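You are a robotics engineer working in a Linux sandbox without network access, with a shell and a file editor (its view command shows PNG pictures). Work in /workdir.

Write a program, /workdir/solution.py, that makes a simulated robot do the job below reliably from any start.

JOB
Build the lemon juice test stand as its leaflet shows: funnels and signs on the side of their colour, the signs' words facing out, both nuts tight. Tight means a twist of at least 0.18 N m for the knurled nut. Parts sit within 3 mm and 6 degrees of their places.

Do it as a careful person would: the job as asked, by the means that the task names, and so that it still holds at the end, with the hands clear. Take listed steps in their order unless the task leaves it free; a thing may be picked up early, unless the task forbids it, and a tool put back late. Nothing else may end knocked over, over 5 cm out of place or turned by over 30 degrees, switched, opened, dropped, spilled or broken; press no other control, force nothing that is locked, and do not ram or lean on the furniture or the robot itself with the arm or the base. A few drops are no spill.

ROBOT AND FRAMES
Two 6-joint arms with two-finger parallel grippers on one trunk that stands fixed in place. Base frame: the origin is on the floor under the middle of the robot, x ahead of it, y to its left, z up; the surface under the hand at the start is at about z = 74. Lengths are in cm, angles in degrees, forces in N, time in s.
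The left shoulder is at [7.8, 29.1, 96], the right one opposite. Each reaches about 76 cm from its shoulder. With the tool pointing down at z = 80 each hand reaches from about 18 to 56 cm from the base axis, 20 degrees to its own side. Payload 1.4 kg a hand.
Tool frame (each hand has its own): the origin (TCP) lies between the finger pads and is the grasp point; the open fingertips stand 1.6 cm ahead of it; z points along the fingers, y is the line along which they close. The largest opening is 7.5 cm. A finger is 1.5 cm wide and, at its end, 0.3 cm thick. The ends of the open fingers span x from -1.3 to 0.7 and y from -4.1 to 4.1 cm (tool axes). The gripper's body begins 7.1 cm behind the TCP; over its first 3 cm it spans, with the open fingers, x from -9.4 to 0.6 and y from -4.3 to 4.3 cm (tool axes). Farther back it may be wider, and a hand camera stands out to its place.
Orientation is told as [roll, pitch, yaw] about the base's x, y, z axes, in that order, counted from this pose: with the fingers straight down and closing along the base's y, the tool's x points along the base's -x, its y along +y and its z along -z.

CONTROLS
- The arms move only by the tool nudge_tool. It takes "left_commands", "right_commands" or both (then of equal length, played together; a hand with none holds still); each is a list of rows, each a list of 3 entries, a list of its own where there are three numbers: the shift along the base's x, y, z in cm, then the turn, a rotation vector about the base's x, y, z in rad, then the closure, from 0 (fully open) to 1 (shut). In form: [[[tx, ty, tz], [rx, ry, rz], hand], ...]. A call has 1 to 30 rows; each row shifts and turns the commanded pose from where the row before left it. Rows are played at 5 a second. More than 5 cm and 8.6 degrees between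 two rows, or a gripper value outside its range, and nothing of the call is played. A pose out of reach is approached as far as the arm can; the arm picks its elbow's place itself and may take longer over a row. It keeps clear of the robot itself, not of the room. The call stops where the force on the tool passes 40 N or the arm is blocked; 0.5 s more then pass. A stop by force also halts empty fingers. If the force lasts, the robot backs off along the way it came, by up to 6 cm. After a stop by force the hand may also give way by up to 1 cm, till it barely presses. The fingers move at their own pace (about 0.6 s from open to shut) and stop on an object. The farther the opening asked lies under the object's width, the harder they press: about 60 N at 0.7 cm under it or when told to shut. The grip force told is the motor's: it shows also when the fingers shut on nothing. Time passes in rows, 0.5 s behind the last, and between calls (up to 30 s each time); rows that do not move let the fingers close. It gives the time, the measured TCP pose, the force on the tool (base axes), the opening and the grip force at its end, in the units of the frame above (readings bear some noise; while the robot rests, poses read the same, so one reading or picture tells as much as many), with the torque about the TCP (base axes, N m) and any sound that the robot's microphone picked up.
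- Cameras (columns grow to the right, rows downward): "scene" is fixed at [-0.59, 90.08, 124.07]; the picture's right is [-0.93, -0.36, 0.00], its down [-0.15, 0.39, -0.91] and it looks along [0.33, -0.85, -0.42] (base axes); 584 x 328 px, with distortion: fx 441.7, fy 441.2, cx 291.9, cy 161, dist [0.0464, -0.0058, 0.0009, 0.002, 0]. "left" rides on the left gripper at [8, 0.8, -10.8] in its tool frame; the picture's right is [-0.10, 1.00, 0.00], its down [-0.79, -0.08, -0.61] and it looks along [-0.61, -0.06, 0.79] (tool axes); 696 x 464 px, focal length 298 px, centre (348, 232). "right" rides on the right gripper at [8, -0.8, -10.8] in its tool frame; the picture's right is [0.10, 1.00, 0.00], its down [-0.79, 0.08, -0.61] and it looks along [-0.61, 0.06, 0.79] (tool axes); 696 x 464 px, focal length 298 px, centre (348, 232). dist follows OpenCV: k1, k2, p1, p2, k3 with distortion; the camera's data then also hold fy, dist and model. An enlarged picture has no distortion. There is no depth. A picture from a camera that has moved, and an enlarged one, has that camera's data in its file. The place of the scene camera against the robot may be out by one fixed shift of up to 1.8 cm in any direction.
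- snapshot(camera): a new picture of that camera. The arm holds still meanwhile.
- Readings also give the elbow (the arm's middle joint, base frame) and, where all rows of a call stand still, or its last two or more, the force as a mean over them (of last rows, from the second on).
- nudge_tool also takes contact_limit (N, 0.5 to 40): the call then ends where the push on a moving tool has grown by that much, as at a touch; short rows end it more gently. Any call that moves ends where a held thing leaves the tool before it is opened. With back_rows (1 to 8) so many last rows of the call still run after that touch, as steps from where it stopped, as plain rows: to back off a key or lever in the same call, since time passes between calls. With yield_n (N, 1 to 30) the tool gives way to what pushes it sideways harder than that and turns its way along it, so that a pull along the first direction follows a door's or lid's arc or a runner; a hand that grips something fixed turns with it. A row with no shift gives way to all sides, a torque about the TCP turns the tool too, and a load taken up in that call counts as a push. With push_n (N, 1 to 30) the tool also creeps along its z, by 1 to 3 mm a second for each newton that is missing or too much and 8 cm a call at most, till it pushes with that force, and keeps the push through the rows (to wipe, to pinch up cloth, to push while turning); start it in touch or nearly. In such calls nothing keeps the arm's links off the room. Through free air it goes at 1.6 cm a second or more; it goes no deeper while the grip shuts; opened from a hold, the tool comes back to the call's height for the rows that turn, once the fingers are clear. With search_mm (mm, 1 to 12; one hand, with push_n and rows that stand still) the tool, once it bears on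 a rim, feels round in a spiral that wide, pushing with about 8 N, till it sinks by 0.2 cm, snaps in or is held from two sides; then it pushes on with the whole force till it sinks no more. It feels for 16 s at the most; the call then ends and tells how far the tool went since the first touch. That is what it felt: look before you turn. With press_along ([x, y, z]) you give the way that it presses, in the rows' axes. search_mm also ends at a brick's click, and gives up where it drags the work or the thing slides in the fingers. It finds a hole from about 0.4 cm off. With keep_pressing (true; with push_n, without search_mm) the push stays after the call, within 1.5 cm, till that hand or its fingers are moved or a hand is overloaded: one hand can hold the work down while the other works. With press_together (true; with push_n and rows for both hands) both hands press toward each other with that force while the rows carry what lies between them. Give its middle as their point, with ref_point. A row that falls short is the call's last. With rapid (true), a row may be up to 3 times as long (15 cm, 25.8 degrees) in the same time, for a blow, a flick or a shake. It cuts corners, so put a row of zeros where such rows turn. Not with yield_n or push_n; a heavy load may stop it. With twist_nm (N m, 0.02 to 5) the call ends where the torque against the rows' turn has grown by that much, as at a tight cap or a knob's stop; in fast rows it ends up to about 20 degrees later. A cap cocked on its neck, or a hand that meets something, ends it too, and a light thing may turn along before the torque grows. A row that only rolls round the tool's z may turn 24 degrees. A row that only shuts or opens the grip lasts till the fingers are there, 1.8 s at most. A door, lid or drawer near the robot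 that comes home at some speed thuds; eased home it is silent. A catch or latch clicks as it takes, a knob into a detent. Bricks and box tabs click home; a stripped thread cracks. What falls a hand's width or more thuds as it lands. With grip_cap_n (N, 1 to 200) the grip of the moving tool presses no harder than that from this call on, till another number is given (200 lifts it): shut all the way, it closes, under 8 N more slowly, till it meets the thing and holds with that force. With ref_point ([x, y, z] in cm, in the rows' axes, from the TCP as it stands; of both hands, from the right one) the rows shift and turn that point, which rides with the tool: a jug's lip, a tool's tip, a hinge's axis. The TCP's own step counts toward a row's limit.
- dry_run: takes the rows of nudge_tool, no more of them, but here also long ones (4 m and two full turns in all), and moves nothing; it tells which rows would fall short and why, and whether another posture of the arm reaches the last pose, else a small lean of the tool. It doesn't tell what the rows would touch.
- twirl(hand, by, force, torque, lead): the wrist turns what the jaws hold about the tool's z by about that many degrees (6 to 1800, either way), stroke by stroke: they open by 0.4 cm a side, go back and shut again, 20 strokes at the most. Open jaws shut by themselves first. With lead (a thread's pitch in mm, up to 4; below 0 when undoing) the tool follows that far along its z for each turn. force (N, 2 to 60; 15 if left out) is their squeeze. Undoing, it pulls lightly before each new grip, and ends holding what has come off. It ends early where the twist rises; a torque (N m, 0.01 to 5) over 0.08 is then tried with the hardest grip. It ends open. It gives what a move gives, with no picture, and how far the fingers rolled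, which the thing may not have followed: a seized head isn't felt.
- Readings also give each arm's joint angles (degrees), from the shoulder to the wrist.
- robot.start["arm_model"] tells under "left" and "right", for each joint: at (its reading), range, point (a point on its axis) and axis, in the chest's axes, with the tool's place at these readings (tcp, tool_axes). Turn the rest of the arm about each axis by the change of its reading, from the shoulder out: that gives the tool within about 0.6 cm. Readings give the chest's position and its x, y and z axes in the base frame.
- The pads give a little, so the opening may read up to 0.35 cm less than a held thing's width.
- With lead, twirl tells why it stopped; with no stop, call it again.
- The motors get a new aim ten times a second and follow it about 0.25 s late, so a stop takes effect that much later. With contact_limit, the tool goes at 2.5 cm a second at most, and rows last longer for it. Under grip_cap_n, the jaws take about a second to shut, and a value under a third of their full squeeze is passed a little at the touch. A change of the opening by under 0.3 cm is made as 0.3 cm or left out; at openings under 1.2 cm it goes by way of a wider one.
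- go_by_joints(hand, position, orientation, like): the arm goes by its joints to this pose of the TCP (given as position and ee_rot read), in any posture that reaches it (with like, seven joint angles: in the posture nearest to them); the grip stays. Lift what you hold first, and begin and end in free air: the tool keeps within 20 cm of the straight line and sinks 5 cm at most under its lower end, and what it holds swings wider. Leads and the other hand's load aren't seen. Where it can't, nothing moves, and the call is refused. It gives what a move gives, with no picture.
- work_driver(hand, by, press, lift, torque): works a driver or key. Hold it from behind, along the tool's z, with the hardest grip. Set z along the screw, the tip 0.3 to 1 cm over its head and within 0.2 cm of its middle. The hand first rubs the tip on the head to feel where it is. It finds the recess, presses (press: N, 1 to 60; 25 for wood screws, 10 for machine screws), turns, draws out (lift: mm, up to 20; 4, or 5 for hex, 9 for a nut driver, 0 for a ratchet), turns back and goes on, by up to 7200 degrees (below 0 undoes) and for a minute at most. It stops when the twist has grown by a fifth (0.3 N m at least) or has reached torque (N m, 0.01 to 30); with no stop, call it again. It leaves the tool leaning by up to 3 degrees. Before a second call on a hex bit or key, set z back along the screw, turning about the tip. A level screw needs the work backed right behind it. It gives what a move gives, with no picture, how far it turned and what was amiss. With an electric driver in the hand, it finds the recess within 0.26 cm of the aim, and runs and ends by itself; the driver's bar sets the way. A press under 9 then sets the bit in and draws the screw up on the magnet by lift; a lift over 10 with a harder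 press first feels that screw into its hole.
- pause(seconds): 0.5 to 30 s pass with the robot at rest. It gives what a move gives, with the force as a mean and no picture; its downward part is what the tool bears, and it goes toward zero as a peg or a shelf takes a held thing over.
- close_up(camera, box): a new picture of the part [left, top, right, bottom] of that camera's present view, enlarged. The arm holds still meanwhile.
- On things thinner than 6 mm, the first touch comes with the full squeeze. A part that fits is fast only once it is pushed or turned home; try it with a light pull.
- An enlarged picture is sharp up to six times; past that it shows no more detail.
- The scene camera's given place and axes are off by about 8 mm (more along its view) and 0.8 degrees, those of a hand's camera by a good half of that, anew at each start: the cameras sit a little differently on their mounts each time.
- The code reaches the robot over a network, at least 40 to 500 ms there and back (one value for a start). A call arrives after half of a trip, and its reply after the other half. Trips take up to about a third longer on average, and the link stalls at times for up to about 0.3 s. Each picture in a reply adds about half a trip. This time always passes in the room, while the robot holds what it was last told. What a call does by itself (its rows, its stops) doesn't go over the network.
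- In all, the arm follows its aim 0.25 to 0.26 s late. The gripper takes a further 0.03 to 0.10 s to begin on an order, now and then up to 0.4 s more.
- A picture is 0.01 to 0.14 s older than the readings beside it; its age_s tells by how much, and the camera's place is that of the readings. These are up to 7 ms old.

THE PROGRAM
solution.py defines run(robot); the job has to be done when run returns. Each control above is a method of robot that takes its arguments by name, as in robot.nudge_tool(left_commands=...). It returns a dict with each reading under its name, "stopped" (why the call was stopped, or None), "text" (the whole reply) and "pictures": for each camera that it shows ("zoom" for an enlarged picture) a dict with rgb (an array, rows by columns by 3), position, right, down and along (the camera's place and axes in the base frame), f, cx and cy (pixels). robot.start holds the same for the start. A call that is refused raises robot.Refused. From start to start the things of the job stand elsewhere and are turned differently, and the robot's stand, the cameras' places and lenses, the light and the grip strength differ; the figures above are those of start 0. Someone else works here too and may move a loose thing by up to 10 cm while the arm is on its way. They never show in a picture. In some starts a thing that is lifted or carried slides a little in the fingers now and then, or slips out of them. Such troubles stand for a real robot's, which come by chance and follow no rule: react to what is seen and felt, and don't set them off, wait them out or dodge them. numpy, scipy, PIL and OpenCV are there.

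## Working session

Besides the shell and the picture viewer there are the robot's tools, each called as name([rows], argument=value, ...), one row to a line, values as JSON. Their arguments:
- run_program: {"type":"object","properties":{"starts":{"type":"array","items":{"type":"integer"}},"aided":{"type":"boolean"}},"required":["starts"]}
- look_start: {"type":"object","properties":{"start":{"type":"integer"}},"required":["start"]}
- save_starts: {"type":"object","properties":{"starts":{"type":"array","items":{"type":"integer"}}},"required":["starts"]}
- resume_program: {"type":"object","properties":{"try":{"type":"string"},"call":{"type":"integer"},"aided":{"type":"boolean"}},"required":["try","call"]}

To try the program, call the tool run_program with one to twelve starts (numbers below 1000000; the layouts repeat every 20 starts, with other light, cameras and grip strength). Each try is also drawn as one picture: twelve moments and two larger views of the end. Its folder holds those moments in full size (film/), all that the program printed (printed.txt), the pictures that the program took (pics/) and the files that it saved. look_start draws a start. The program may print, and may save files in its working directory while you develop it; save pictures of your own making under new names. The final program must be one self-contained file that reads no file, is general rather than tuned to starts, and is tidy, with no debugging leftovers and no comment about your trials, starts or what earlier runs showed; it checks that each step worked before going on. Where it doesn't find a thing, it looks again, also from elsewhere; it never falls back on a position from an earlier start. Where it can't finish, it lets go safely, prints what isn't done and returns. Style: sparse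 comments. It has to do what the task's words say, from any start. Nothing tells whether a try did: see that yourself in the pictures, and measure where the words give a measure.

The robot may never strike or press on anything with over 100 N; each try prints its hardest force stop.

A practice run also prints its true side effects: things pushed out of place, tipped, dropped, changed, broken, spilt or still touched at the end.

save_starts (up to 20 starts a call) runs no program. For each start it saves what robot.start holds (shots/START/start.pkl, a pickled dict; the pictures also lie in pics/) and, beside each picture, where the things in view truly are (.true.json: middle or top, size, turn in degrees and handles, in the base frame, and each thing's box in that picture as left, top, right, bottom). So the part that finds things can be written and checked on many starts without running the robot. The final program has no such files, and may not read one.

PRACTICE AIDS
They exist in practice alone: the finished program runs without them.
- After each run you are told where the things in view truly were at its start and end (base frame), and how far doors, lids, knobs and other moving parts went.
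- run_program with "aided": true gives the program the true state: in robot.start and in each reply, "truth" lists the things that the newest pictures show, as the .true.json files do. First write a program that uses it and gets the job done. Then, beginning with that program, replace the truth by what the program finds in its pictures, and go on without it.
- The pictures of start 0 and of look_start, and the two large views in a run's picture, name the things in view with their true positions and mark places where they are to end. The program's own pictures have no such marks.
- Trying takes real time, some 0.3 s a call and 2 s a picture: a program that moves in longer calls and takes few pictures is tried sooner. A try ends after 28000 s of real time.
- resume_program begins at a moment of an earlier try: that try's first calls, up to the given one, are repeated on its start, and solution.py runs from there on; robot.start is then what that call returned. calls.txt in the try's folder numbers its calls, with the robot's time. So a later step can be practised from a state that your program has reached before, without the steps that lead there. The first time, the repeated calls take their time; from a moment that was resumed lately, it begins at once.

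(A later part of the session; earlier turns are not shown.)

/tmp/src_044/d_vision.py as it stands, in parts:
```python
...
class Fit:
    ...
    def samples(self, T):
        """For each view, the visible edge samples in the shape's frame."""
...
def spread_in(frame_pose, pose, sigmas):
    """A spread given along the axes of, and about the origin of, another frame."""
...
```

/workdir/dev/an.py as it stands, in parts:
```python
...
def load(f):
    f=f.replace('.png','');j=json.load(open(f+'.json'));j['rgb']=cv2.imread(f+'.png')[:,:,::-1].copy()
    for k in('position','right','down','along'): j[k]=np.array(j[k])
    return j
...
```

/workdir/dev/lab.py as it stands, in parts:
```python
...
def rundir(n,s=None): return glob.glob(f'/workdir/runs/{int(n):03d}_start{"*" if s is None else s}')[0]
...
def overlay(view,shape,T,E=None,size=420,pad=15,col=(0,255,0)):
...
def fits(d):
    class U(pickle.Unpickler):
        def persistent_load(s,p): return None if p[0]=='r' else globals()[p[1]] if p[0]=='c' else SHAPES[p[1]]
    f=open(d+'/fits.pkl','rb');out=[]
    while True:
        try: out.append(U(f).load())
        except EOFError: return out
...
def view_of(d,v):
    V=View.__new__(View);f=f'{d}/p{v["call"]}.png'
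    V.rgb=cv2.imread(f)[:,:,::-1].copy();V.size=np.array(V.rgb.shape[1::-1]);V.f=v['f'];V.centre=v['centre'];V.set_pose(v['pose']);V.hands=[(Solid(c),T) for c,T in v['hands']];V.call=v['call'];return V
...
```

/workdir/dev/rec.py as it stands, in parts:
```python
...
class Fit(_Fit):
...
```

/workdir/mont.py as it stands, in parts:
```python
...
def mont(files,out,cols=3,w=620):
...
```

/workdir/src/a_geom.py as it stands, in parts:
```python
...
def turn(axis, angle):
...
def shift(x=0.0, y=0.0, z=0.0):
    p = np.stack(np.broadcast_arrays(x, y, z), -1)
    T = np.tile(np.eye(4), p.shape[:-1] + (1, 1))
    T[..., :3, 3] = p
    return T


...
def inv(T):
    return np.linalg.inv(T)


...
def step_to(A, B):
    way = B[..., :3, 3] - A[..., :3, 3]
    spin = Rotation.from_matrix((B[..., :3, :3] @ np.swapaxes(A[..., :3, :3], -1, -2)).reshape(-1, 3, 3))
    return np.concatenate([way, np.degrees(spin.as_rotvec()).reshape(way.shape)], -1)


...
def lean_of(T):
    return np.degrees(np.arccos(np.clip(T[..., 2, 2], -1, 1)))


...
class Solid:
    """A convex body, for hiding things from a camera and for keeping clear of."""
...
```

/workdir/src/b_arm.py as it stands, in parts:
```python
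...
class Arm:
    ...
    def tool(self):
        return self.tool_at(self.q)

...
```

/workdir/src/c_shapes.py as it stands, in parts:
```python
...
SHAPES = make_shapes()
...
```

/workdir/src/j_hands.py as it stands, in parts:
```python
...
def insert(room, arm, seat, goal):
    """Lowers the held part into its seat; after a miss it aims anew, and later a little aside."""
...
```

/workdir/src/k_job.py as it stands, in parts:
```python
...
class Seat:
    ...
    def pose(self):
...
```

```bash
cd /workdir && grep -n "did not get there" -B8 -A4 runs/049_start124/say.txt | cut -c1-200; grep -n "STOP" -B6 -A8 runs/049_start131/say.txt | cut -c1-200
```

```text
571-    base sieve 0.84 0.8 64 [ 0.05  0.05  0.08 -0.04  0.12  0.  ]
572-    seen [-0.01  0.    0.05 -0.77  1.01 -0.05] 0.0
573-    see cone 0.88 0.81 78 [ 0.02 -0.1  -0.01  0.37  0.32 -0.02]
574-    see cone 0.88 0.78 79 [ 0.02 -0.1  -0.04  0.38  0.31 -0.03]
575-    result [-0.02 -0.09 -0.07 -0.38 -0.02 -0.04] True
576-CK 847 cone1 1536.3 1077 63
577-1536.3 848 cone [('pick', 'left', 42, [ 25.12, -29.56])), ('seat', 'left', 42, [50.42,  5.75]))]
578-   RESET ["left hand out of reach, approached as far as the arm can: row 11 (row 11: the arm would meet the robot's body; short by 1.4 cm and 0.0 degrees)"]
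579:    TROUBLE the arm did not get there
580-1551.2 852 cone [('pick', 'left', 49, [ 25.12, -29.56])), ('seat', 'left', 49, [50.42,  5.75]))]
581-    see cone 0.77 0.62 117 [-0.   -0.26  0.41 -0.3   0.16 -0.69]
582-    came [-0.03 -0.14  0.01 -0.51 -0.22 -0.24]
583-     trim 1 [ 0.05 -0.01 -0.11 -0.09 -0.44  0.13]
148-     trim 2 [-0.06 -0.04 -0.49  0.14  0.16  0.42]
149-    sank [ 0.02 -0.01  0.06  0.2  -0.2   0.46]
150-    width 4.36
151-    held glass 0.67 0.53 104 [-0.17  0.    0.27 -0.01 -0.65 -0.01] 
152-    held glass 0.64 0.54 104 [ 0.01  0.01 -0.   -0.03  0.31  0.02] 
153-421.2 220 glass [('seat', 'left', 63, [55.83, -4.57]))]
154:   STOP 222 stopped in row 6 (left hand): the arm was blocked; the commanded pose is now the measured one
155-   RESET []
156-    held glass 0.76 0.64 104 [ 0.03  0.02 -0.07 -0.07  0.15  0.31] 
157-    base slab 0.82 0.56 141 [-0.08  0.1  -0.04  0.2   0.11 -0.  ]
158-    came [-0.26  0.06  0.7   0.34  0.55  0.01]
159-     trim 1 [-0.03  0.08 -0.33  0.07  0.16  0.  ]
160-    held glass 0.78 0.76 104 [-0.    0.01 -0.   -0.03 -0.02  0.04] 
161-    base slab 0.84 0.59 170 [-0.   -0.06  0.03 -0.14 -0.08  0.02]
162-     trim 1 [-0.13  0.09 -0.52  0.16  0.48  0.02]
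--
604-   off [ 0.04  0.01 -0.02 -0.04 -0.1   0.1 ] 63.0
605-   stroke 99 2.34 [0.11, -0.01, 0.16]
606-    base bridge 0.92 0.76 196 [-0.02 -0.   -0.01  0.01 -0.03  0.1 ]
607-    see nut 0.85 0.72 85 [-0.01  0.04 -0.01  0.39  0.08 -0.  ]
608-   gap 0.023054888815840946
609-   off [ 0.07  0.03 -0.05 -0.29  0.02 -0.12] 64.0
610:   STOP 754 stopped in row 10 (right hand): the torque grew by the amount asked; the commanded pose is now the measured one
611-   RESET []
612-   stroke 27 2.34 [0.1, 0.03, -0.06]
613-    base bridge 0.84 0.65 191 [ 0.15 -0.14  0.05 -0.08 -0.01 -0.14]
614-    see nut 0.86 0.71 85 [ 0.12 -0.1   0.05  0.35 -0.02 -0.  ]
615-   off [ 0.14 -0.07 -0.02  0.02 -0.06  0.33] 63.0
616-   tighten 6.0 0.28 2.48
617-   tighten 12.0 0.4 2.48
618-CK 767 nut-1 1612.0 1185 126
```

```bash
cd /workdir && python3 - <<'E'
import pickle
L=pickle.load(open('runs/049_start125/log.pkl','rb'))
for i in range(228,262):
    n,k,r=L[i];print(i,n,{a:(len(b) if 'commands' in a else b) for a,b in k.items()},r.get('left_position'),r.get('left_contact_force'),r.get('left_grip_width'),[t for t in r['text'].split('\n') if 'thud' in t or 'microphone' in t])
E
sed -n 748,756p runs/049_start125/say.txt | cut -c1-250
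```

```text
228 nudge_tool {'left_commands': 6} [68.15, 25.06, 82.67] [-6.8, 0.3, 0.7] 3.75 []
229 nudge_tool {'left_commands': 1, 'grip_cap_n': 30} [68.13, 25.07, 82.57] [-5.5, -0.5, 2.2] 1.73 []
230 close_up {'camera': 'left', 'box': [118, 50, 571, 352]} None None None []
231 nudge_tool {'left_commands': 8} [68.26, 25.08, 86.96] [1.0, -0.2, -3.2] 1.73 []
232 close_up {'camera': 'left', 'box': [116, 45, 571, 348]} None None None []
233 nudge_tool {'left_commands': 30} [32.16, -4.79, 99.18] [3.5, -4.0, 0.8] 1.73 []
234 nudge_tool {'left_commands': 10} [31.86, -4.86, 83.93] [-0.3, 0.3, 2.7] 1.73 []
235 close_up {'camera': 'left', 'box': [121, 52, 566, 348]} None None None []
236 nudge_tool {'left_commands': 10} [32.6, -4.68, 82.35] [-1.7, -0.1, 3.4] 1.73 []
237 nudge_tool {'left_commands': 6} [32.85, -5.11, 82.31] [-2.0, 2.9, 5.2] 1.73 []
238 nudge_tool {'left_commands': 1} [32.89, -5.13, 82.39] [-0.3, -0.1, 0.7] 1.73 []
239 nudge_tool {'left_commands': 1} [32.91, -5.12, 82.4] [0.7, -0.7, 1.5] 3.83 []
240 nudge_tool {'left_commands': 9} [31.01, -2.41, 85.0] [3.2, -4.7, -1.9] 3.83 []
241 close_up {'camera': 'left', 'box': [158, 35, 538, 289]} None None None []
242 nudge_tool {'left_commands': 10} [29.27, 0.26, 87.5] [2.5, -5.3, -1.6] 3.83 []
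243 nudge_tool {'left_commands': 21} [29.97, 38.54, 105.45] [0.9, -1.2, -3.2] 3.83 []
244 nudge_tool {'right_commands': 15} [29.94, 38.56, 105.53] [0.9, -0.8, -1.8] 3.83 []
245 snapshot {'camera': 'right'} None None None []
246 nudge_tool {'right_commands': 11} [29.94, 38.58, 105.57] [0.6, 0.9, -2.1] 3.83 []
247 snapshot {'camera': 'right'} None None None []
248 nudge_tool {'right_commands': 19} [29.95, 38.62, 105.64] [2.1, -0.5, -1.7] 3.83 []
249 snapshot {'camera': 'right'} None None None []
250 nudge_tool {'right_commands': 23} [29.97, 38.63, 105.81] [0.8, 0.4, -1.2] 3.83 []
251 close_up {'camera': 'right', 'box': [224, 13, 509, 204]} None None None []
252 nudge_tool {'right_commands': 18} [29.97, 38.63, 105.84] [1.0, 0.4, -1.0] 3.83 []
253 close_up {'camera': 'right', 'box': [234, 11, 550, 221]} None None None []
254 nudge_tool {'right_commands': 10} [29.97, 38.64, 105.86] [1.8, 0.5, -1.1] 3.83 []
255 close_up {'camera': 'right', 'box': [129, 0, 484, 237]} None None None []
256 nudge_tool {'right_commands': 21} [29.97, 38.66, 105.94] [1.5, 0.8, -1.0] 3.83 []
257 snapshot {'camera': 'right'} None None None []
258 nudge_tool {'right_commands': 10} [29.96, 38.66, 105.95] [1.4, 0.2, -0.1] 3.83 []
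259 snapshot {'camera': 'right'} None None None []
260 nudge_tool {'right_commands': 18} [29.96, 38.66, 105.98] [0.4, 0.4, -1.5] 3.83 []
261 snapshot {'camera': 'right'} None None None []
    see post 0.0 0.0 0 [0. 0. 0. 0. 0. 0.]
      like 0.3 0.32 0.15 [33.28 -6.99 81.32] 0
    see post 0.0 0.0 0 [0. 0. 0. 0. 0. 0.]
      like 0.3 -0.22 0.15 [68.89 24.22 81.22] 0
    see post 0.0 0.0 0 [0. 0. 0. 0. 0. 0.]
      like 0.3 -0.0 0.15 [33.  -6.5 81. ] 0
    see post 0.35 0.19 37 [ 0.97  0.8   0.11 -1.28  4.95 -3.81]
      like -0.0 -0.1 0.27 [ 62.14 -20.76  75.29] 88
    see post 0.25 0.11 69 [ 1.49 -0.23  0.81  9.52  6.12 -7.8 ]
```

```bash
cd /workdir && python3 - <<'E'
import sys;sys.path.insert(0,'/workdir/dev')
from lab import *
d=rundir(49,125);FS=fits(d);ims=[]
for c in (235,241,251,253,255,247):
    F=max([F for F in FS if any(v['call']==c for v in F['views'])],key=lambda F:F['match']*min(1,F.get('count',60)/60))
    v=view_of(d,[v for v in F['views'] if v['call']==c][0]);ims.append(overlay(v,SHAPES['post'],F['pose'],pad=60));print(c,F['match'],F['pose'][:3,3],lean_of(F['pose']))
mont(ims,'v/a.png',3,600)
E
sed -n '/    post = Shape/,/bridge = /p' src/c_shapes.py | cut -c1-200; sed -n '290,297p;516,523p' runs/049_start125/say.txt
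```

```text
235 0.8288103192568852 [32.03 -6.42 75.82] 1.4267366887496806
241 0.08742550088560923 [33.42 -6.79 74.31] 0.08812611228813988
251 0.4658347151281452 [33.21 -6.61 75.02] 89.7518731177826
253 0.4658347151281452 [33.21 -6.61 75.02] 89.7518731177826
255 0.4658347151281452 [33.21 -6.61 75.02] 89.7518731177826
247 0.5930462048604206 [33.15 -6.6  74.82] 88.74488081876615
    post = Shape(
        [block((-0.9, 0.9), (-0.9, 0.9), (0, POST_WOOD)), drum((0.3, POST_WOOD), (0.3, 13.85), (0.2, POST_TOP))],
        [uprights(0.895, 0.895, 0.1, POST_WOOD, 16), frame(0.895, 0.895, POST_WOOD, (4, 4)), frame(0.9, 0.9, 0.1, (5, 5)),
         circle(0.2, POST_TOP + 0.02, 8)],
        grid([0], [0], np.linspace(3.5, 11, 10)), [(0.293, POST_WOOD, 0.293, 13.85)], 90)
    glass = Shape(
        [drum((1.87, 0), (2.2, 7.6))],
        [circle(2.2, 7.6, 40), circle(1.95, 7.6, 30), circle(1.87, 0, 36)]
        + [circle(1.87 + 0.043 * z, z, 12) for z in (1.6, 2.64, 3.68, 4.72)],
        np.vstack([ring(1.2, z, 5) for z in (1.2, 3, 5, 6.8)]), [(1.87, 0, 2.2, 7.6)])
    nut = Shape(
        [drum((0.9, 0), (0.9, 0.4)), drum((1.22, 0.4), (1.22, NUT_TOP))],
        [circle(1.21, NUT_TOP, 36), circle(0.341, NUT_TOP, 20), circle(1.24, 0.39, 36), circle(0.341, 0, 20), circle(0.91, 0, 26)],
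        np.vstack([ring(0.8, NUT_TOP, 8), ring(0.6, 0.5, 4)]), [(1.24, 0.4, 1.24, NUT_TOP)])
    funnel = Shape(
        [drum((1.83, 0), (1.83, 2.34)), drum((1.83, 2.34), (4.25, 4.19), (4.25, FUNNEL_TOP)),
         block((-0.7, 0.7), (-6.1, -4.1), (4.34, 5.33))],
        [circle(4.25, FUNNEL_TOP, 56), circle(3.935, FUNNEL_TOP, 40), circle(4.25, 4.19, 40), circle(1.83, 0, 32),
         frame(0.697, 0.95, 5.33, (4, 6), 0, -5.15), frame(0.697, 0.95, 4.34, (4, 6), 0, -5.15),
         uprights(0.697, 0, 4.34, 5.33, 2, 0, -6.1)],
        ring(3.4, 5.0, 14), [(1.83, 0, 1.83, 2.34), (1.83, 2.34, 4.25, 4.19)], 360)
    sieve = Shape(
        [drum((3.4, 0), (3.8, 1)), drum((4.3, 1.0), (4.3, 1.3)), block((-0.66, 0.66), (-0.66, 0.66), (1, 3.0))],
        [circle(4.3, 1.3, 56), circle(3.54, 1.3, 40), circle(4.3, 1.0, 30), frame(0.503, 0.503, 3.2, (4, 4)),
         frame(0.664, 0.664, 3.0, (3, 3)), uprights(0.664, 0.664, 1.3, 3.0, 6)],
        np.vstack([ring(3.9, 1.3, 12), ring(1.8, 0.5, 6)]), period=90)
    ribs = np.stack([ring(r, z, 12) for r, z in CONE_RIB], 1)
    socket = Shape([block((-2, 2), (-2, 2), (0, 1))], [frame(0.69, 0.69, 0, (8, 8))], None)
    cone = Shape(
        [Solid(np.vstack([*ribs, ring(2.4, 0, 24)]))],
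        [circle(2.395, 0, 72)] + [edge(a, b, 2 if a[2] < 3 else 1, 0.25) for rib in ribs for a, b in zip(rib, rib[1:])],
        np.vstack([ring(1.6, 1, 6), ring(1.3, 3, 6), ring(0.3, 4.6, 2)]), period=90)
    rack = Shape(
        [block((-8.5, 8.5), (-5, 5), (0, 2.4))], [frame(8.5, 5, 2.4, (20, 12)), frame(8.5, 5, 0, (20, 12))],
        grid([0], [0], [2.4]), period=360)
    board = [on_leaflet(y, up) for y, up in ((-21, 0), (21, 0), (21, 29.7), (-21, 29.7))]
    leaflet = Shape(
        [Solid(board + [(x, y, 0) for x in (0, 17) for y in (-21, 21)])],
        [edge(board[i - 1], board[i], 30, 0.03) for i in range(4)], None, period=360)
    return dict(leaflet=leaflet, slab=slab, bridge=bridge, sign=sign, post=post, glass=glass, nut=nut,
                funnel=funnel, sieve=sieve, cone=cone, socket=socket, rack=rack)


def joined(*placed):
    """One shape out of several, given as (kind, offset)."""
    solids = [Solid(s.corners + offset) for kind, offset in placed for s in SHAPES[kind].solids]
    edges = [SHAPES[kind].edges + np.pad(offset, (0, 3)) for kind, offset in placed]
    folds = np.vstack([SHAPES[kind].creases + np.pad(offset, (0, 9)) for kind, offset in placed])
    return Shape(solids, edges, None, period=360, creases=folds)


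SHAPES = make_shapes()
SHAPES["frame"] = joined(("slab", np.zeros(3)), *(("post", np.array([s * SOCKET_X, ROW_Y, SLAB_TOP - 1.6])) for s in (-1, 1)))


def finger_back(z):
    return -0.67 - 0.95 * (1.6 - z)


def finger_thickness(z):
    return np.interp(z, (-5.8, -2.4, -1, 1.6), (3.0, 1.25, 0.65, 0.25))


def finger_solid(z0, z1, s):
    return Solid([(x, s * y, z) for z in (z0, z1) for x in (finger_back(z), 0.6) for y in (0, finger_thickness(z))])


FINGERS = {s: [finger_solid(1.6, -1, s), finger_solid(-1, -7.1, s)] for s in (-1, 1)}
PALM = block((-9.4, 0.8), (-4.6, 4.6), (-10.2, -7))
WRIST = block((-9, -1), (-3.4, 3.4), (-22, -10.2))
CAMERA = Solid(np.vstack([grid((7, 10.2), (-2.4, 2.4), (-13.2, -10)), grid([-1], (-1.6, 1.6), (-13.6, -11.4))]))


def hand_solids(T, opening):
    return [(PALM, T), (WRIST, T)] + [(f, T @ shift(y=s * opening / 2)) for s in (-1, 1) for f in FINGERS[s]]


def finger_edges(opening):
    """The outline of both fingertips as the hand's own camera sees it."""
    found = []
    for s in (-1, 1):
        y = s * (opening / 2 + 0.12)
        found += [edge((finger_back(1.6), y, 1.6), (finger_back(-2), y, -2), 14),
                  edge((finger_back(1.6), y, 1.6), (0.6, y, 1.6), 6, 0.2),
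                  edge((0.6, y, 1.6), (0.6, y + s * 0.25, 1.6), 4, 0.35),
                  edge((0.6, y + s * 0.25, 1.6), (0.6, y + s * 0.6, -1), 12)]
    return np.vstack(found)


def hand_balls(side, opening):
    """Balls (x, y, z, radius, 1 for the fingers' ends) that fill the hand and its camera."""
    balls = []
    for z in (1.5, 0.7, -0.2, -1.2, -2.4, -3.8, -5.6):
        half = finger_thickness(z) / 2
        for x in np.linspace(0.6 - half, finger_back(z) + half, 2 if z > 1 else 3 if z > -2 else 4):
            balls += [(x, s * (opening / 2 + half), z, half, z > -2) for s in (-1, 1)]
    balls += [(x, y, -8.6, 1.7, 0) for x in (-8, -5.6, -3.2, -0.8) for y in (-3.1, 0, 3.1)]
    balls += [(-4.4, 0, z, 3.6, 0) for z in (-11.5, -14.5, -17.5)] + [(-8, 0, -11, 2, 0)]
    balls += [(8.6, 0.8 * side, -11.6, 1.8, 0)] + [(x, 0.6 * side, -12.3, 1.0, 0) for x in (6.6, 4.6, 2.6, 0.6)]
    return np.array(balls)


class Part:
    def __init__(self, kind, pose, colour=None):
        self.kind, self.pose, self.colour = kind, pose, colour or kind
        self.shape = SHAPES[kind]
        self.name = f"{colour} {kind}" if colour else kind
        self.done, self.keyed = False, kind != "cone"
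        self.setbacks, self.margin = [], 0.85

    def solids(self, pose=None):
        return [(s, self.pose if pose is None else pose) for s in self.shape.solids]


def corners_of(part, pose=None):
    return apply(part.pose if pose is None else pose, part.shape.corners)


      like 0.14 0.11 0.72 [29.95 -0.41 75.05] 90
    see post 0.29 0.14 253 [ 0.03  0.11 -0.22 -0.37  0.09 -0.16]
      like 0.27 0.05 0.49 [29.98 -0.31 74.85] 90
    see post 0.47 0.38 267 [-0.    0.    0.12  0.34 -0.11  0.02]
      like 0.14 0.11 0.72 [29.96 -0.41 75.05] 90
    see post 0.35 0.15 250 [ 0.1   0.09 -0.28  0.81  1.51  0.51]
      like 0.28 0.58 0.49 [30.11 -0.29 74.45] 91
    found again post 0.72 [29.96 -0.41 75.05] 90
      like 0.38 0.16 0.84 [29.95 -0.42 75.11] 90
    see post 0.29 0.22 255 [ 0.34  0.33 -0.46 -2.49 -7.32 -4.16]
      like 0.57 0.28 0.69 [29.8  -0.3  75.31] 85
    see post 0.46 0.38 266 [ 0.    0.    0.16  0.42 -0.02 -0.03]
      like 0.37 0.15 0.84 [29.95 -0.42 75.1 ] 90
    see post 0.29 0.13 253 [ 0.1   0.05 -0.15  0.44 -0.74 -0.41]
      like 0.56 0.17 0.63 [30.   -0.39 74.74] 90
    found again post 0.85 [29.95 -0.42 75.11] 90
```

View /workdir/v/a.png

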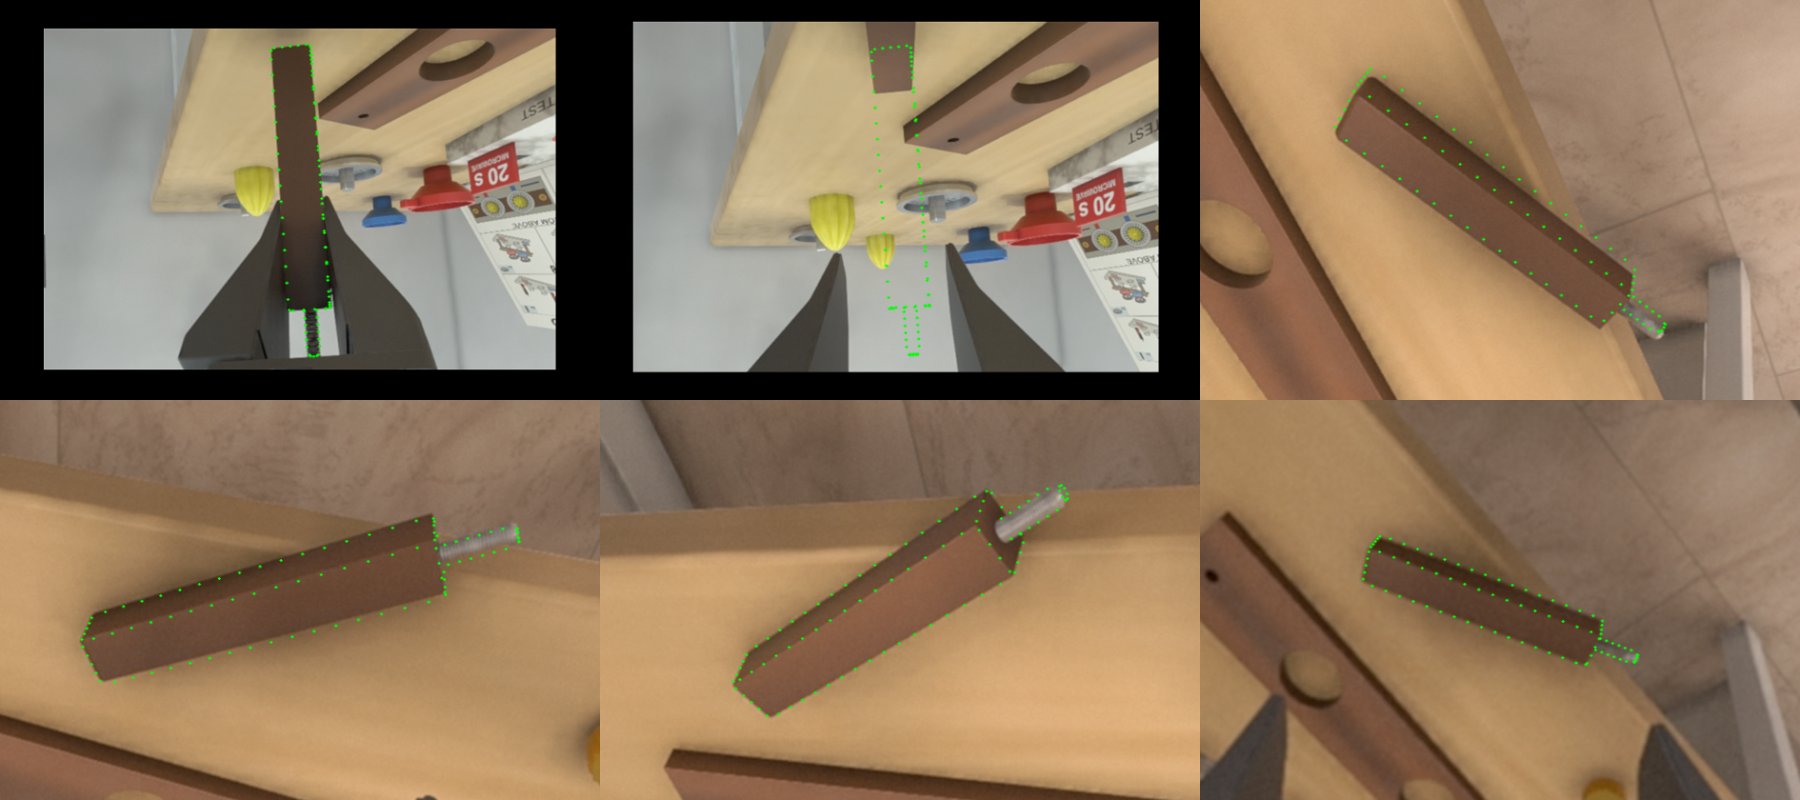

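```bash
cd /workdir && python3 - <<'E'
import sys;sys.path.insert(0,'/workdir/dev')
from lab import *
d=rundir(49,125);FS=fits(d)
for c in (230,232,235):
  G=[F for F in FS if any(v['call']==c for v in F['views'])]
  for F in G: print(c,round(F['match'],2),step_to(F['guess'],F['pose']),lean_of(F['guess']).round(1),lean_of(F['pose']).round(1))
  F=G[-1];v=view_of(d,F['views'][0]);tool=F['views'][0]['hands'][0][1]
  for a in (-10,-7,-4,-2,0,2,4,7):
    T=tool@turn(Y,a)@inv(tool)@F['pose']
    f=Fit(SHAPES['post'],T,spread_in(tool,T,np.array([.6,.08,.6,1,.1,1])),[v],[(Solid(c_),T_) for c_,T_ in F['others']])
    print('   ',a,round(f.match,3),round(f.worth,3),f.count,(inv(tool)@f.pose@shift(z=8))[:3,3],lean_of(f.pose).round(1))
E
sed -n '/^def grasps/,/^class Planner/p' src/h_plan.py | head -120
```

```text
230 0.69 [-0.07 -0.02  0.14 -0.18  0.41  0.01] 0.1 0.5
230 0.83 [-0.73 -0.01  0.18  0.    8.31 -0.09] 0.1 8.4
    -10 0.691 0.701 48 [-0.02  0.01  0.72] 1.6
    -7 0.697 0.691 45 [-0.12  0.    0.88] 1.4
    -4 0.746 0.762 42 [-0.25  0.01  1.03] 4.4
    -2 0.766 0.809 43 [-0.31 -0.    1.09] 6.4
    0 0.849 1.079 43 [-0.44 -0.01  1.21] 8.4
    2 0.829 1.05 43 [-0.38 -0.01  1.14] 10.4
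    4 0.782 0.982 42 [-0.5  -0.02  1.25] 12.4
    7 0.784 0.978 38 [-0.61 -0.03  1.37] 15.4
232 0.68 [ 0.02 -0.03  0.01 -0.16 -0.07 -0.03] 7.9 7.9
232 0.82 [ 0.49 -0.03  0.02 -0.07 -1.07  0.21] 7.9 6.9
    -10 0.808 0.79 60 [0.19 0.02 0.56] 3.1
    -7 0.776 0.74 64 [-0.08  0.03  0.84] 0.5
    -4 0.772 0.856 62 [-0.37 -0.01  1.29] 2.9
    -2 0.793 0.828 61 [-0.49 -0.01  1.23] 4.9
    0 0.827 1.022 59 [-0.63 -0.03  1.37] 6.9
    2 0.774 0.91 58 [-0.76 -0.04  1.46] 8.9
    4 0.74 0.863 58 [-0.89 -0.05  1.58] 10.9
    7 0.69 0.853 56 [-1.04 -0.06  1.64] 13.9
235 0.83 [ 0.01 -0.01 -0.    0.11  0.03  0.01] 1.3 1.4
235 0.83 [0.   0.   0.   0.3  0.11 0.11] 1.3 1.6
    -10 0.786 0.776 60 [0.16 0.01 0.59] 8.4
    -7 0.791 0.862 63 [-0.17  0.01  1.26] 5.4
    -4 0.798 0.816 62 [-0.36  0.    1.11] 2.4
    -2 0.803 0.873 61 [-0.52 -0.02  1.26] 0.5
    0 0.83 1.041 58 [-0.66 -0.03  1.4 ] 1.6
    2 0.771 0.917 58 [-0.77 -0.04  1.4 ] 3.6
    4 0.73 0.885 58 [-0.88 -0.04  1.38] 5.6
    7 0.669 0.801 56 [-1.06 -0.06  1.7 ] 8.6
```

```bash
cd /workdir && python3 - <<'E'
import sys;sys.path.insert(0,'/workdir/dev')
from lab import *
d=rundir(49,125);FS=fits(d);ims=[]
for c in (230,235):
  G=[F for F in FS if any(v['call']==c for v in F['views'])]
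  F=G[-1];v=view_of(d,F['views'][0]);tool=F['views'][0]['hands'][0][1]
  for a in (-8.3,0):
    T=tool@turn(Y,a)@inv(tool)@F['pose']
    f=Fit(SHAPES['post'],T,spread_in(tool,T,np.array([.6,.08,.6,1,.1,1])),[v],[(Solid(c_),T_) for c_,T_ in F['others']])
    ims.append(overlay(v,SHAPES['post'],f.pose,f.samples(f.pose)[0],size=900,pad=20)[:,450:900])
cv2.imwrite('v/a.png',np.hstack(ims))
E
grep -n "^def \|^class " src/h_plan.py
```

```text
10:class Grasp:
17:def pinch(x, y, tips, depth, heading, tilt):
26:def make_grasps():
52:def make_pinch_lines():
71:def make_peeks(face):
84:def rescue_grasps(part):
102:def effort(arm, tools, moves, easy_tilt=50):
115:def alike(tools, tool):
119:def passing_costs(givers, takers):
134:def meeting(room, part, arm, grasp, offers):
156:class Planner:
265:def within_grasp(room, part, poses):
278:def lift_for(part):
282:def turned(pose, period, step=15):
286:def free_poses(room, part, margin=2.2, keep_out=(), count=14):
```

View /workdir/v/a.png

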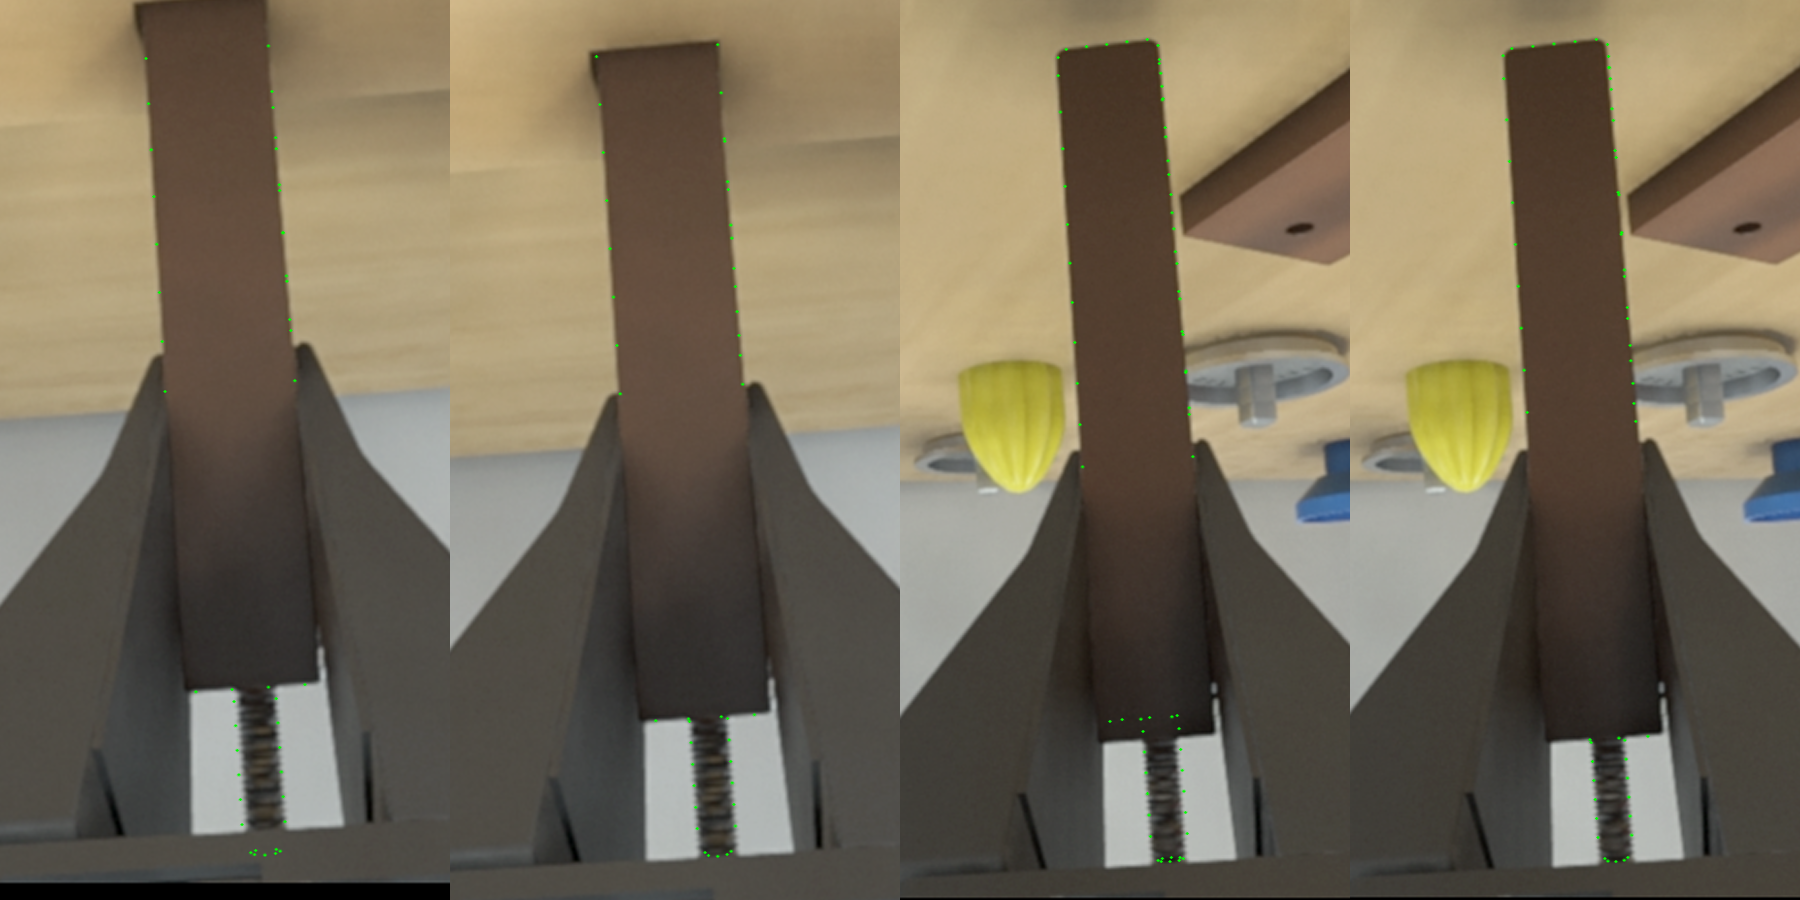

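```bash
cd /workdir && sed -n 1,50p src/h_plan.py; sed -n 102,309p src/h_plan.py; grep -h " post \[('pick'" runs/04[89]*/say.txt | grep -c "'table'";  grep -h " post \[('pick'" runs/04[89]*/say.txt | grep -c "'air'"; grep -h " post \[('pick'" runs/04[89]*/say.txt | wc -l
```

```text
# ---------------------------------------------------------------- choosing grasps

TILTS = (-30, -15, 0, 7, 14, 21, 28, 35, 42, 49, 56, 63)
BACK_OFF, STAND_OFF = 4.0, 9.0
AIR = (shift(*np.transpose([(31, 0, 101), (37, 0, 105)]))[:, None] @ np.block([
    [Rotation.random(2500, random_state=0).as_matrix(), np.zeros((2500, 3, 1))],
    [np.zeros((2500, 1, 3)), np.ones((2500, 1, 1))]])).reshape(-1, 4, 4)


class Grasp:
    """A tool pose in a part's frame, the opening to come with, and the width between the pads."""

    def __init__(self, pose, opening, width, cost=0.0):
        self.pose, self.opening, self.width, self.cost = pose, opening, width, cost


def pinch(x, y, tips, depth, heading, tilt):
    """The tool pose with the fingertips down at the height tips, and their last stretch centred on x, y."""
    face = grid(np.arange(-3, 0.61, 0.05), [0], np.arange(-1, 1.61, 0.05))
    face = apply(pointing(0, tilt), face[face[:, 0] >= finger_back(face[:, 2])])
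    low = face[:, 2].min()
    ahead = face[face[:, 2] < low + depth, 0].mean() if tilt else 0.0
    return standing(x, y, tips, heading) @ shift(-ahead, 0, -low) @ pointing(0, tilt)


def make_grasps():
    def family(places, tips, depth, opening, width, cost=0.0, tilts=TILTS, best=None):
        level = {tilt: pinch(0, 0, tips, depth, 0, tilt) for tilt in tilts}
        return [Grasp(standing(x, y, 0, heading) @ level[tilt], opening, width, cost + (best is not None) * max(0, (best or 0) - tilt) / 10)
                for x, y, heading in places for tilt in tilts]

    def centred(step, first=0):
        return [(0, 0, heading) for heading in range(first, 360, step)]

    rim = [(4.08 * np.sin(np.radians(a)), -4.08 * np.cos(np.radians(a)), a + side)
           for a in range(45, 316, 15) for side in (0, 180)]
    along = [(x, 0, heading) for x in (-1.6, 0, 1.6) for heading in (0, 180)]
    by_foot = [Grasp(shift(z=4.6) @ turn(Y, 180) @ g.pose, g.opening, g.width)
               for g in family(along, 3.1, 1.5, 2.2, 0.4, tilts=(0, 21, 42, 49, 63))]
    return dict(
        sign=family(centred(180, 90), 2.3, 1.8, 7.5, 5.6) + family(centred(180), 2.7, 1.8, 2.2, 0.4, 1.5) + by_foot,
        glass=family(centred(15), 4.8, 1.8, 6.4, 4.3) + family(centred(15), 6.3, 1.3, 6.4, 4.35, 2.0, (56, 63, 67)),
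        post=family(centred(90), 7.5, 1.8, 3.8, 1.8),
        bridge=family(centred(180, 90), 0.3, 0.9, 7.5, 6.9, tilts=TILTS[2:]),
        nut=family(centred(15), 0.3, 1.2, 4.4, 2.55),
        funnel=family(rim, 4.55, 0.8, 2.2, 0.45, 1.0, TILTS[1:]) + family([(0, -5.8, 90)], 4.0, 1.4, 3.2, 1.4, 0, TILTS[4:], 35)
        + family([(0, -5.8, 270)], 4.0, 1.4, 3.2, 1.4, 0.5, TILTS[2:8], 35),
        sieve=family(centred(90), 1.6, 1.4, 3.2, 1.36),
        cone=family(centred(30, 15), 1.15, 1.0, 6.6, 4.65))

def effort(arm, tools, moves, easy_tilt=50):
    """How awkward these tool poses are, with the moves (lift, back) that go with them; inf where out of reach."""
    q = arm.joints(tools)
    room = leeway(q)
    able = room > 1
    for lift, back in moves:
        room[able] = np.minimum(room[able], leeway(arm.joints(shift(z=lift) @ tools[able] @ shift(z=-back))))
    tilt = 180 - lean_of(tools)
    cost = 4 / np.maximum(room, 1) + (tilt / easy_tilt) ** 2 + (q[..., 4] / 60) ** 2 + (q[..., 5] / 150) ** 2 + (q[..., 0] / 90) ** 4
    cost += (np.maximum(56 - q[..., 2], 0) / 12) ** 2
    return np.where(room > 1.5, cost, np.inf)


def alike(tools, tool):
    return (norm(tools[..., :3, 3] - tool[:3, 3]) < 3) & ((tools[..., :3, :3] * tool[:3, :3]).sum((-1, -2)) > 2.95)


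def passing_costs(givers, takers):
    """For each pair of grasps the cost of handing over from one to the other; inf where the hands would touch."""
    def gaps(holding, coming):
        balls = np.array([np.vstack([hand_balls(0, g.opening) - [0, 0, back, 0, 0] for back in (0, 1.5, 4, STAND_OFF)]
                                    + [hand_balls(0, g.width)]) for g in coming])
        points = apply(np.array([g.pose for g in coming]), balls[..., :3])
        sizes = balls[..., 3] + 1.0 * (1 - balls[..., 4])
        return np.array([np.min([solid.distance(apply(inv(T), points)) - sizes
                                 for solid, T in hand_solids(g.pose, g.width) + [(CAMERA, g.pose)]], (0, 2)) for g in holding])

    gap = np.minimum(gaps(givers, takers), gaps(takers, givers).T)
    facing = np.array([g.pose[:3, 2] for g in givers]) @ np.array([g.pose[:3, 2] for g in takers]).T
    return np.where(gap > 0.45, 5 + facing + 0.7 / np.maximum(gap, 0.1), np.inf)


def meeting(room, part, arm, grasp, offers):
    """A pose in the air at which one arm holds the part and the other has one of the offered poses at it."""
    poses, moves = AIR @ shift(z=-part.shape.height / 2), [(0, STAND_OFF)]
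    cost = effort(arm, poses @ grasp.pose, moves, 120)
    poses, cost = poses[np.isfinite(cost)], cost[np.isfinite(cost)]
    cost = cost[:, None] + effort(arm.mate, poses[:, None] @ np.array([g.pose for g in offers]), moves, 120)
    for hand, tool in part.setbacks:
        tools = poses[:, None] @ (grasp.pose if hand is arm else np.array([g.pose for g in offers]))
        cost += 3 * alike(tools, tool)
    for n, k in zip(*np.unravel_index(np.argsort(cost, axis=None)[:min(40, np.isfinite(cost).sum())], cost.shape)):
        gap, balls = 4, []
        for hand, g in ((arm, grasp), (arm.mate, offers[k])):
            q = hand.joints(poses[n] @ g.pose @ shift(z=[0, -STAND_OFF]))
            gap = min(gap, room.clearance(hand, q, g.opening, without=[part]).min())
            balls.append(room.balls(hand, q[:1], g.opening))
        (a, size_a), (b, size_b) = balls
        apart, links = norm(a[0, :, None] - b[0]) - size_a[:, None] - size_b, len(LINK_SIZES)
        if gap > TRAVEL_GAP and min(apart[:links].min(), apart[:, :links].min()) > 3:
            return poses[n], offers[k]
    return None


class Planner:
    """Seeks the easiest way to take a part to one of the goals, by way of the table or the other hand if need be.

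    A hold is an arm with a grasp; cost rates each hold at each pose: the part's own, the goals and the stops."""

    def __init__(self, room, part, goals):
        self.room, self.part, self.holder = room, part, room.holder(part)
        self.grasps = list(GRASPS[part.kind])
        if self.holder:
            self.grasps.append(Grasp(inv(self.holder.load[1]), self.holder.grasp.opening, self.holder.grasp.width))
        elif lean_of(part.pose) > 6:
            self.grasps += rescue_grasps(part)
        self.held, self.own = np.array([g.pose for g in self.grasps]), np.array([g.cost for g in self.grasps])
        self.moves, self.checked, self.meetings = [(lift_for(part), 0), (0, BACK_OFF)], set(), {}
        self.poses, self.first_stop = np.array([part.pose, *goals]), 1 + len(goals)
        self.poses[0, 2, 3] += max(TABLE - corners_of(part)[:, 2].min(), 0)
        self.cost = self.rate(self.poses)
        self.passing = np.full((2, len(self.grasps), len(self.grasps)), np.inf)

    def rate(self, poses):
        tools = poses[:, None] @ self.held
        cost = np.stack([effort(arm, tools, self.moves) + self.own / 2 for arm in self.room.arms], 1)
        for arm, tool in self.part.setbacks:
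            cost[:, self.room.arms.index(arm)] += 3 * alike(tools, tool)
        return cost

    def cheapest(self, changes):
        """The best series of steps (how, pose's index, arm, grasp), each but the last leading to a new hold."""
        cost, count = self.cost, len(self.grasps)
        have = cost[0].copy()
        if self.holder:
            have[:] = np.inf
            have[self.room.arms.index(self.holder), -1] = 0
        trails = {hold: [] if self.holder else [("pick", 0, *hold)] for hold in np.ndindex(have.shape)}
        best = np.inf, []
        for left in range(changes, -1, -1):
            total = have + cost[1:self.first_stop]
            n, a, g = np.unravel_index(total.argmin(), total.shape)
            if total[n, a, g] < best[0]:
                best = total[n, a, g], trails[a, g] + [("seat", n + 1, a, g)]
            if not left:
                return best
            put = (have + cost).reshape(len(cost), -1)
            put[:self.first_stop] = np.inf
            by_table, by_air = put.min(1)[:, None, None] + cost + 3, (have[:, :, None] + self.passing)[::-1]
            further = {}
            for a, g in trails:
                n, giver = by_table[:, a, g].argmin(), by_air[a, :, g].argmin()
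                if by_table[n, a, g] < by_air[a, giver, g]:
                    before = divmod(put[n].argmin(), count)
                    further[a, g] = trails[before] + [("table", n, *before), ("pick", n, a, g)]
                else:
                    further[a, g] = trails[1 - a, giver] + [("air", giver, a, g)]
            have, trails = np.minimum(by_table.min(0), by_air.min(1)), further
            have[:, len(GRASPS[self.part.kind]):] = np.inf

    def holds_up(self, how, n, a, g):
        """Strikes what would touch something in this step; tells if there was nothing new to check."""
        arm = self.room.arms[a]
        if how == "air":
            if (n, a, g) not in self.meetings:
                self.meetings[n, a, g] = meeting(self.room, self.part, arm.mate, self.grasps[n], [self.grasps[g]])
            if self.meetings[n, a, g] is None:
                self.passing[1 - a, n, g] = np.inf
            return self.meetings[n, a, g] is not None
        if (n, a) in self.checked:
            return True
        self.checked.add((n, a))
        height = DEPTH[self.part.kind] + 0.3 if 0 < n < self.first_stop else self.part.shape.height / 2
        cameras, others = (self.poses[n] @ self.held @ arm.mount)[:, :3, 3], self.room.solids([self.part])
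        for spot in apply(self.poses[n], ring(1.5, height, 4)):
            self.cost[n, a] += ~Eye(shift(*spot)).sees(cameras, others)
        least = self.part.margin * np.where(np.arange(len(self.grasps)) < len(GRASPS[self.part.kind]), 1, 0.6)
        for opening in {grasp.opening for grasp in self.grasps}:
            for lift, back in [(0, 0)] + self.moves:
                which = np.flatnonzero(np.isfinite(self.cost[n, a]) & [grasp.opening == opening for grasp in self.grasps])
                if len(which):
                    q = arm.joints(shift(z=lift) @ self.poses[n] @ self.held[which] @ shift(z=-back))
                    self.cost[n, a, which[self.room.clearance(arm, q, opening, without=[self.part]) < least[which]]] = np.inf
        return False

    def search(self, changes):
        while True:
            total, steps = self.cheapest(changes)
            if all([self.holds_up(*step) for step in steps]):
                return total, steps

    def steps(self):
        """A list of (how, arm, grasp, the part's pose)."""
        if self.part.kind == "nut":
            self.cost[1:] += (180 - lean_of(self.poses[1:, None] @ self.held))[:, None] / 4
        total, steps = self.search(0)
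        stops = free_poses(self.room, self.part) if total > 5 and self.part.kind != "sign" else []
        if stops:
            self.poses, self.cost = np.vstack([self.poses, stops]), np.vstack([self.cost, self.rate(np.array(stops))])
            total, steps = self.search(2)
        standard = len(GRASPS[self.part.kind])
        usable = [standard] if self.holder else np.flatnonzero(np.isfinite(self.cost[0]).any(0))
        for givers in (usable, np.arange(standard)):
            if total > (8 if self.part.kind == "sign" or givers is usable else 100) and len(givers):
                self.passing[:, givers, :standard] = passing_costs([self.grasps[g] for g in givers], self.grasps[:standard])
                total, steps = self.search(4)
        if not steps:
            raise NoWay(f"no grasp gets the {self.part.name} to its place")
        self.total = total #dev
        return [(how, self.room.arms[a], self.grasps[g], self.meetings[n, a, g][0] if how == "air" else self.poses[n])
                for how, n, a, g in steps]


def within_grasp(room, part, poses):
    """Those of the poses from which a hand could take the part."""
    found = []
    for pose in poses:
        planner = Planner(room, Part(part.kind, pose), [])
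        planner.part.margin = 1.0
        for a in range(2):
            planner.holds_up("pick", 0, a, 0)
        if np.isfinite(planner.cost).any():
            found.append(pose)
    return found


def lift_for(part):
    return dict(sign=3.0, post=3.6).get(part.kind, max(2.5, DEPTH[part.kind] + 1.4))


def turned(pose, period, step=15):
    return [pose @ turn(Z, angle) for angle in np.arange(0, 360, period or step)]


def free_poses(room, part, margin=2.2, keep_out=(), count=14):
    """Free places on the table for a part, well spread, in many headings."""
    front, _, right, left = room.table
    places = grid(np.arange(max(front, 22), 60, 1.5), np.arange(right, left, 1.5), [TABLE])
    yaws = np.arange(0, 360, 15) + yaw_of(part.pose)
    long = part.kind == "bridge"
    outline = grid(np.arange(-14, 15, 2), (-2.8, 0, 2.8), [0]) if long else ring(part.shape.radius, 0, 12)
    outline = np.vstack([outline, np.zeros(3)])
    poses = standing(*places.T[:, :, None], yaws[:12] if long else yaws[:1]).reshape(-1, 4, 4)
    points = apply(poses, outline)
    gap = np.minimum(points[..., 0] - front + 1.0, np.minimum(points[..., 1] - right, left - points[..., 1]) - 3).min(1)
    for solid, T in room.solids([part]) + room.fixtures + list(keep_out):
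        points[..., 2] = np.clip(apply(T, solid.corners)[:, 2].mean(), TABLE, TABLE + 5)
        gap = np.minimum(gap, solid.gap(T, points, 5).min(1))
        poses, points, gap = poses[gap > margin], points[gap > margin], gap[gap > margin]
    worth = gap - 0.15 * np.abs(poses[:, 0, 3] - 35) - 0.06 * np.abs(poses[:, 1, 3])
    found = []
    while len(found) < count * (4 if long else 1) and np.isfinite(worth).any():
        found.append(poses[worth.argmax()])
        d = step_to(found[-1], poses)
        worth[(norm(d[:, :2]) < 6) & (np.abs(d[:, 5]) < 20)] = -np.inf
    return [T for pose in found for T in turned(pose, 180 * long)]


12
0
58
```

```bash
cd /workdir && grep -h -A1 "    set " runs/04[4-9]*/say.txt | grep -B1 "see post" | grep set | cut -c1-80; echo; grep -h "held post" runs/04[89]*/say.txt | grep SLID | cut -c1-100; grep -h "held post" runs/04[89]*/say.txt | wc -l
```

```text
    set [ 0.19 -0.26  0.04 -0.79 -0.45  0.07]
    set [ 0.18  0.01  0.06 -0.1  -0.35  0.06]
    set [ 0.02 -0.02 -0.11 -0.08  0.01 -0.12]
    set [ 0.19 -0.14  0.08 -0.49 -0.31  0.18]
    set [-0.08 -0.11  0.08 -0.12  0.3  -0.08]
    set [ 0.17 -0.08 -0.16 -0.11 -0.27  0.14]
    set [ 0.12 -0.09  0.18 -0.22 -0.23  0.02]
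    set [ 0.1  -0.21  0.17 -0.26 -0.3  -0.17]
    set [-0.29  0.03  0.01  0.14  0.25 -0.1 ]
    set [-0.08 -0.07  0.05 -0.06 -0.02 -0.21]
    set [ 0.03  0.06  0.06  0.05 -0.14 -0.18]
    set [-0.08 -0.03  0.02  0.2   0.06 -0.12]
    set [-0.16 -0.06 -0.12 -0.12  0.17 -0.17]
    set [-0.07 -0.03 -0.23  0.04  0.21  0.05]
    set [-0.17 -0.17  0.05 -0.18 -0.09 -0.24]
    set [ 0.15 -0.2   0.08 -0.18 -0.21 -0.08]
    set [-0.23  0.28  0.13  0.31  0.12 -0.02]
    set [ 0.21 -0.09 -0.12 -0.35 -0.34  0.22]
    set [ 0.13 -0.39  0.04 -0.67 -0.39 -0.28]
    set [-0.23  0.07  0.06 -0.04  0.09  0.03]
    set [-0.04  0.05  0.16 -0.13  0.02 -0.06]
    set [ 0.19  0.16  0.13  0.05 -0.14  0.2 ]
    set [ 0.19 -0.18  0.11 -0.32 -0.21 -0.13]
    set [ 0.13 -0.03 -0.01 -0.02 -0.13 -0.22]
    set [-0.19  0.23  0.07  0.48  0.26 -0.13]
    set [ 0.27 -0.47  0.33 -0.99 -0.79  0.01]
    set [ 0.03 -0.07  0.06 -0.18 -0.18 -0.14]
    set [-0.05 -0.19  0.08 -0.13 -0.07 -0.22]
    set [ 0.09  0.02 -0.06 -0.04 -0.18  0.08]

    held post 0.76 0.63 65 [-0.21 -0.03  0.26 -0.08  1.08 -0.62] SLID
    held post 0.86 0.71 55 [ 0.4   0.02 -0.13 -0.03  3.29  0.43] SLID
    held post 0.85 0.61 71 [-0.76 -0.08  0.43 -0.15 -4.04 -1.45] SLID
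    held post 0.83 0.71 43 [ 0.42 -0.   -0.62 -0.01  8.31  0.1 ] SLID
    held post 0.82 0.73 59 [-0.37 -0.03  0.32 -0.08 -1.07 -0.2 ] SLID
    held post 0.74 0.32 36 [-0.16 -0.11  0.36  1.64  0.14 -0.7 ] SLID
    held post 0.86 0.32 71 [ 0.33  0.    0.44 -0.    0.54  0.05] SLID
    held post 0.8 0.58 70 [ 0.17 -0.09  0.75  0.66 -0.63  0.14] SLID
277
```

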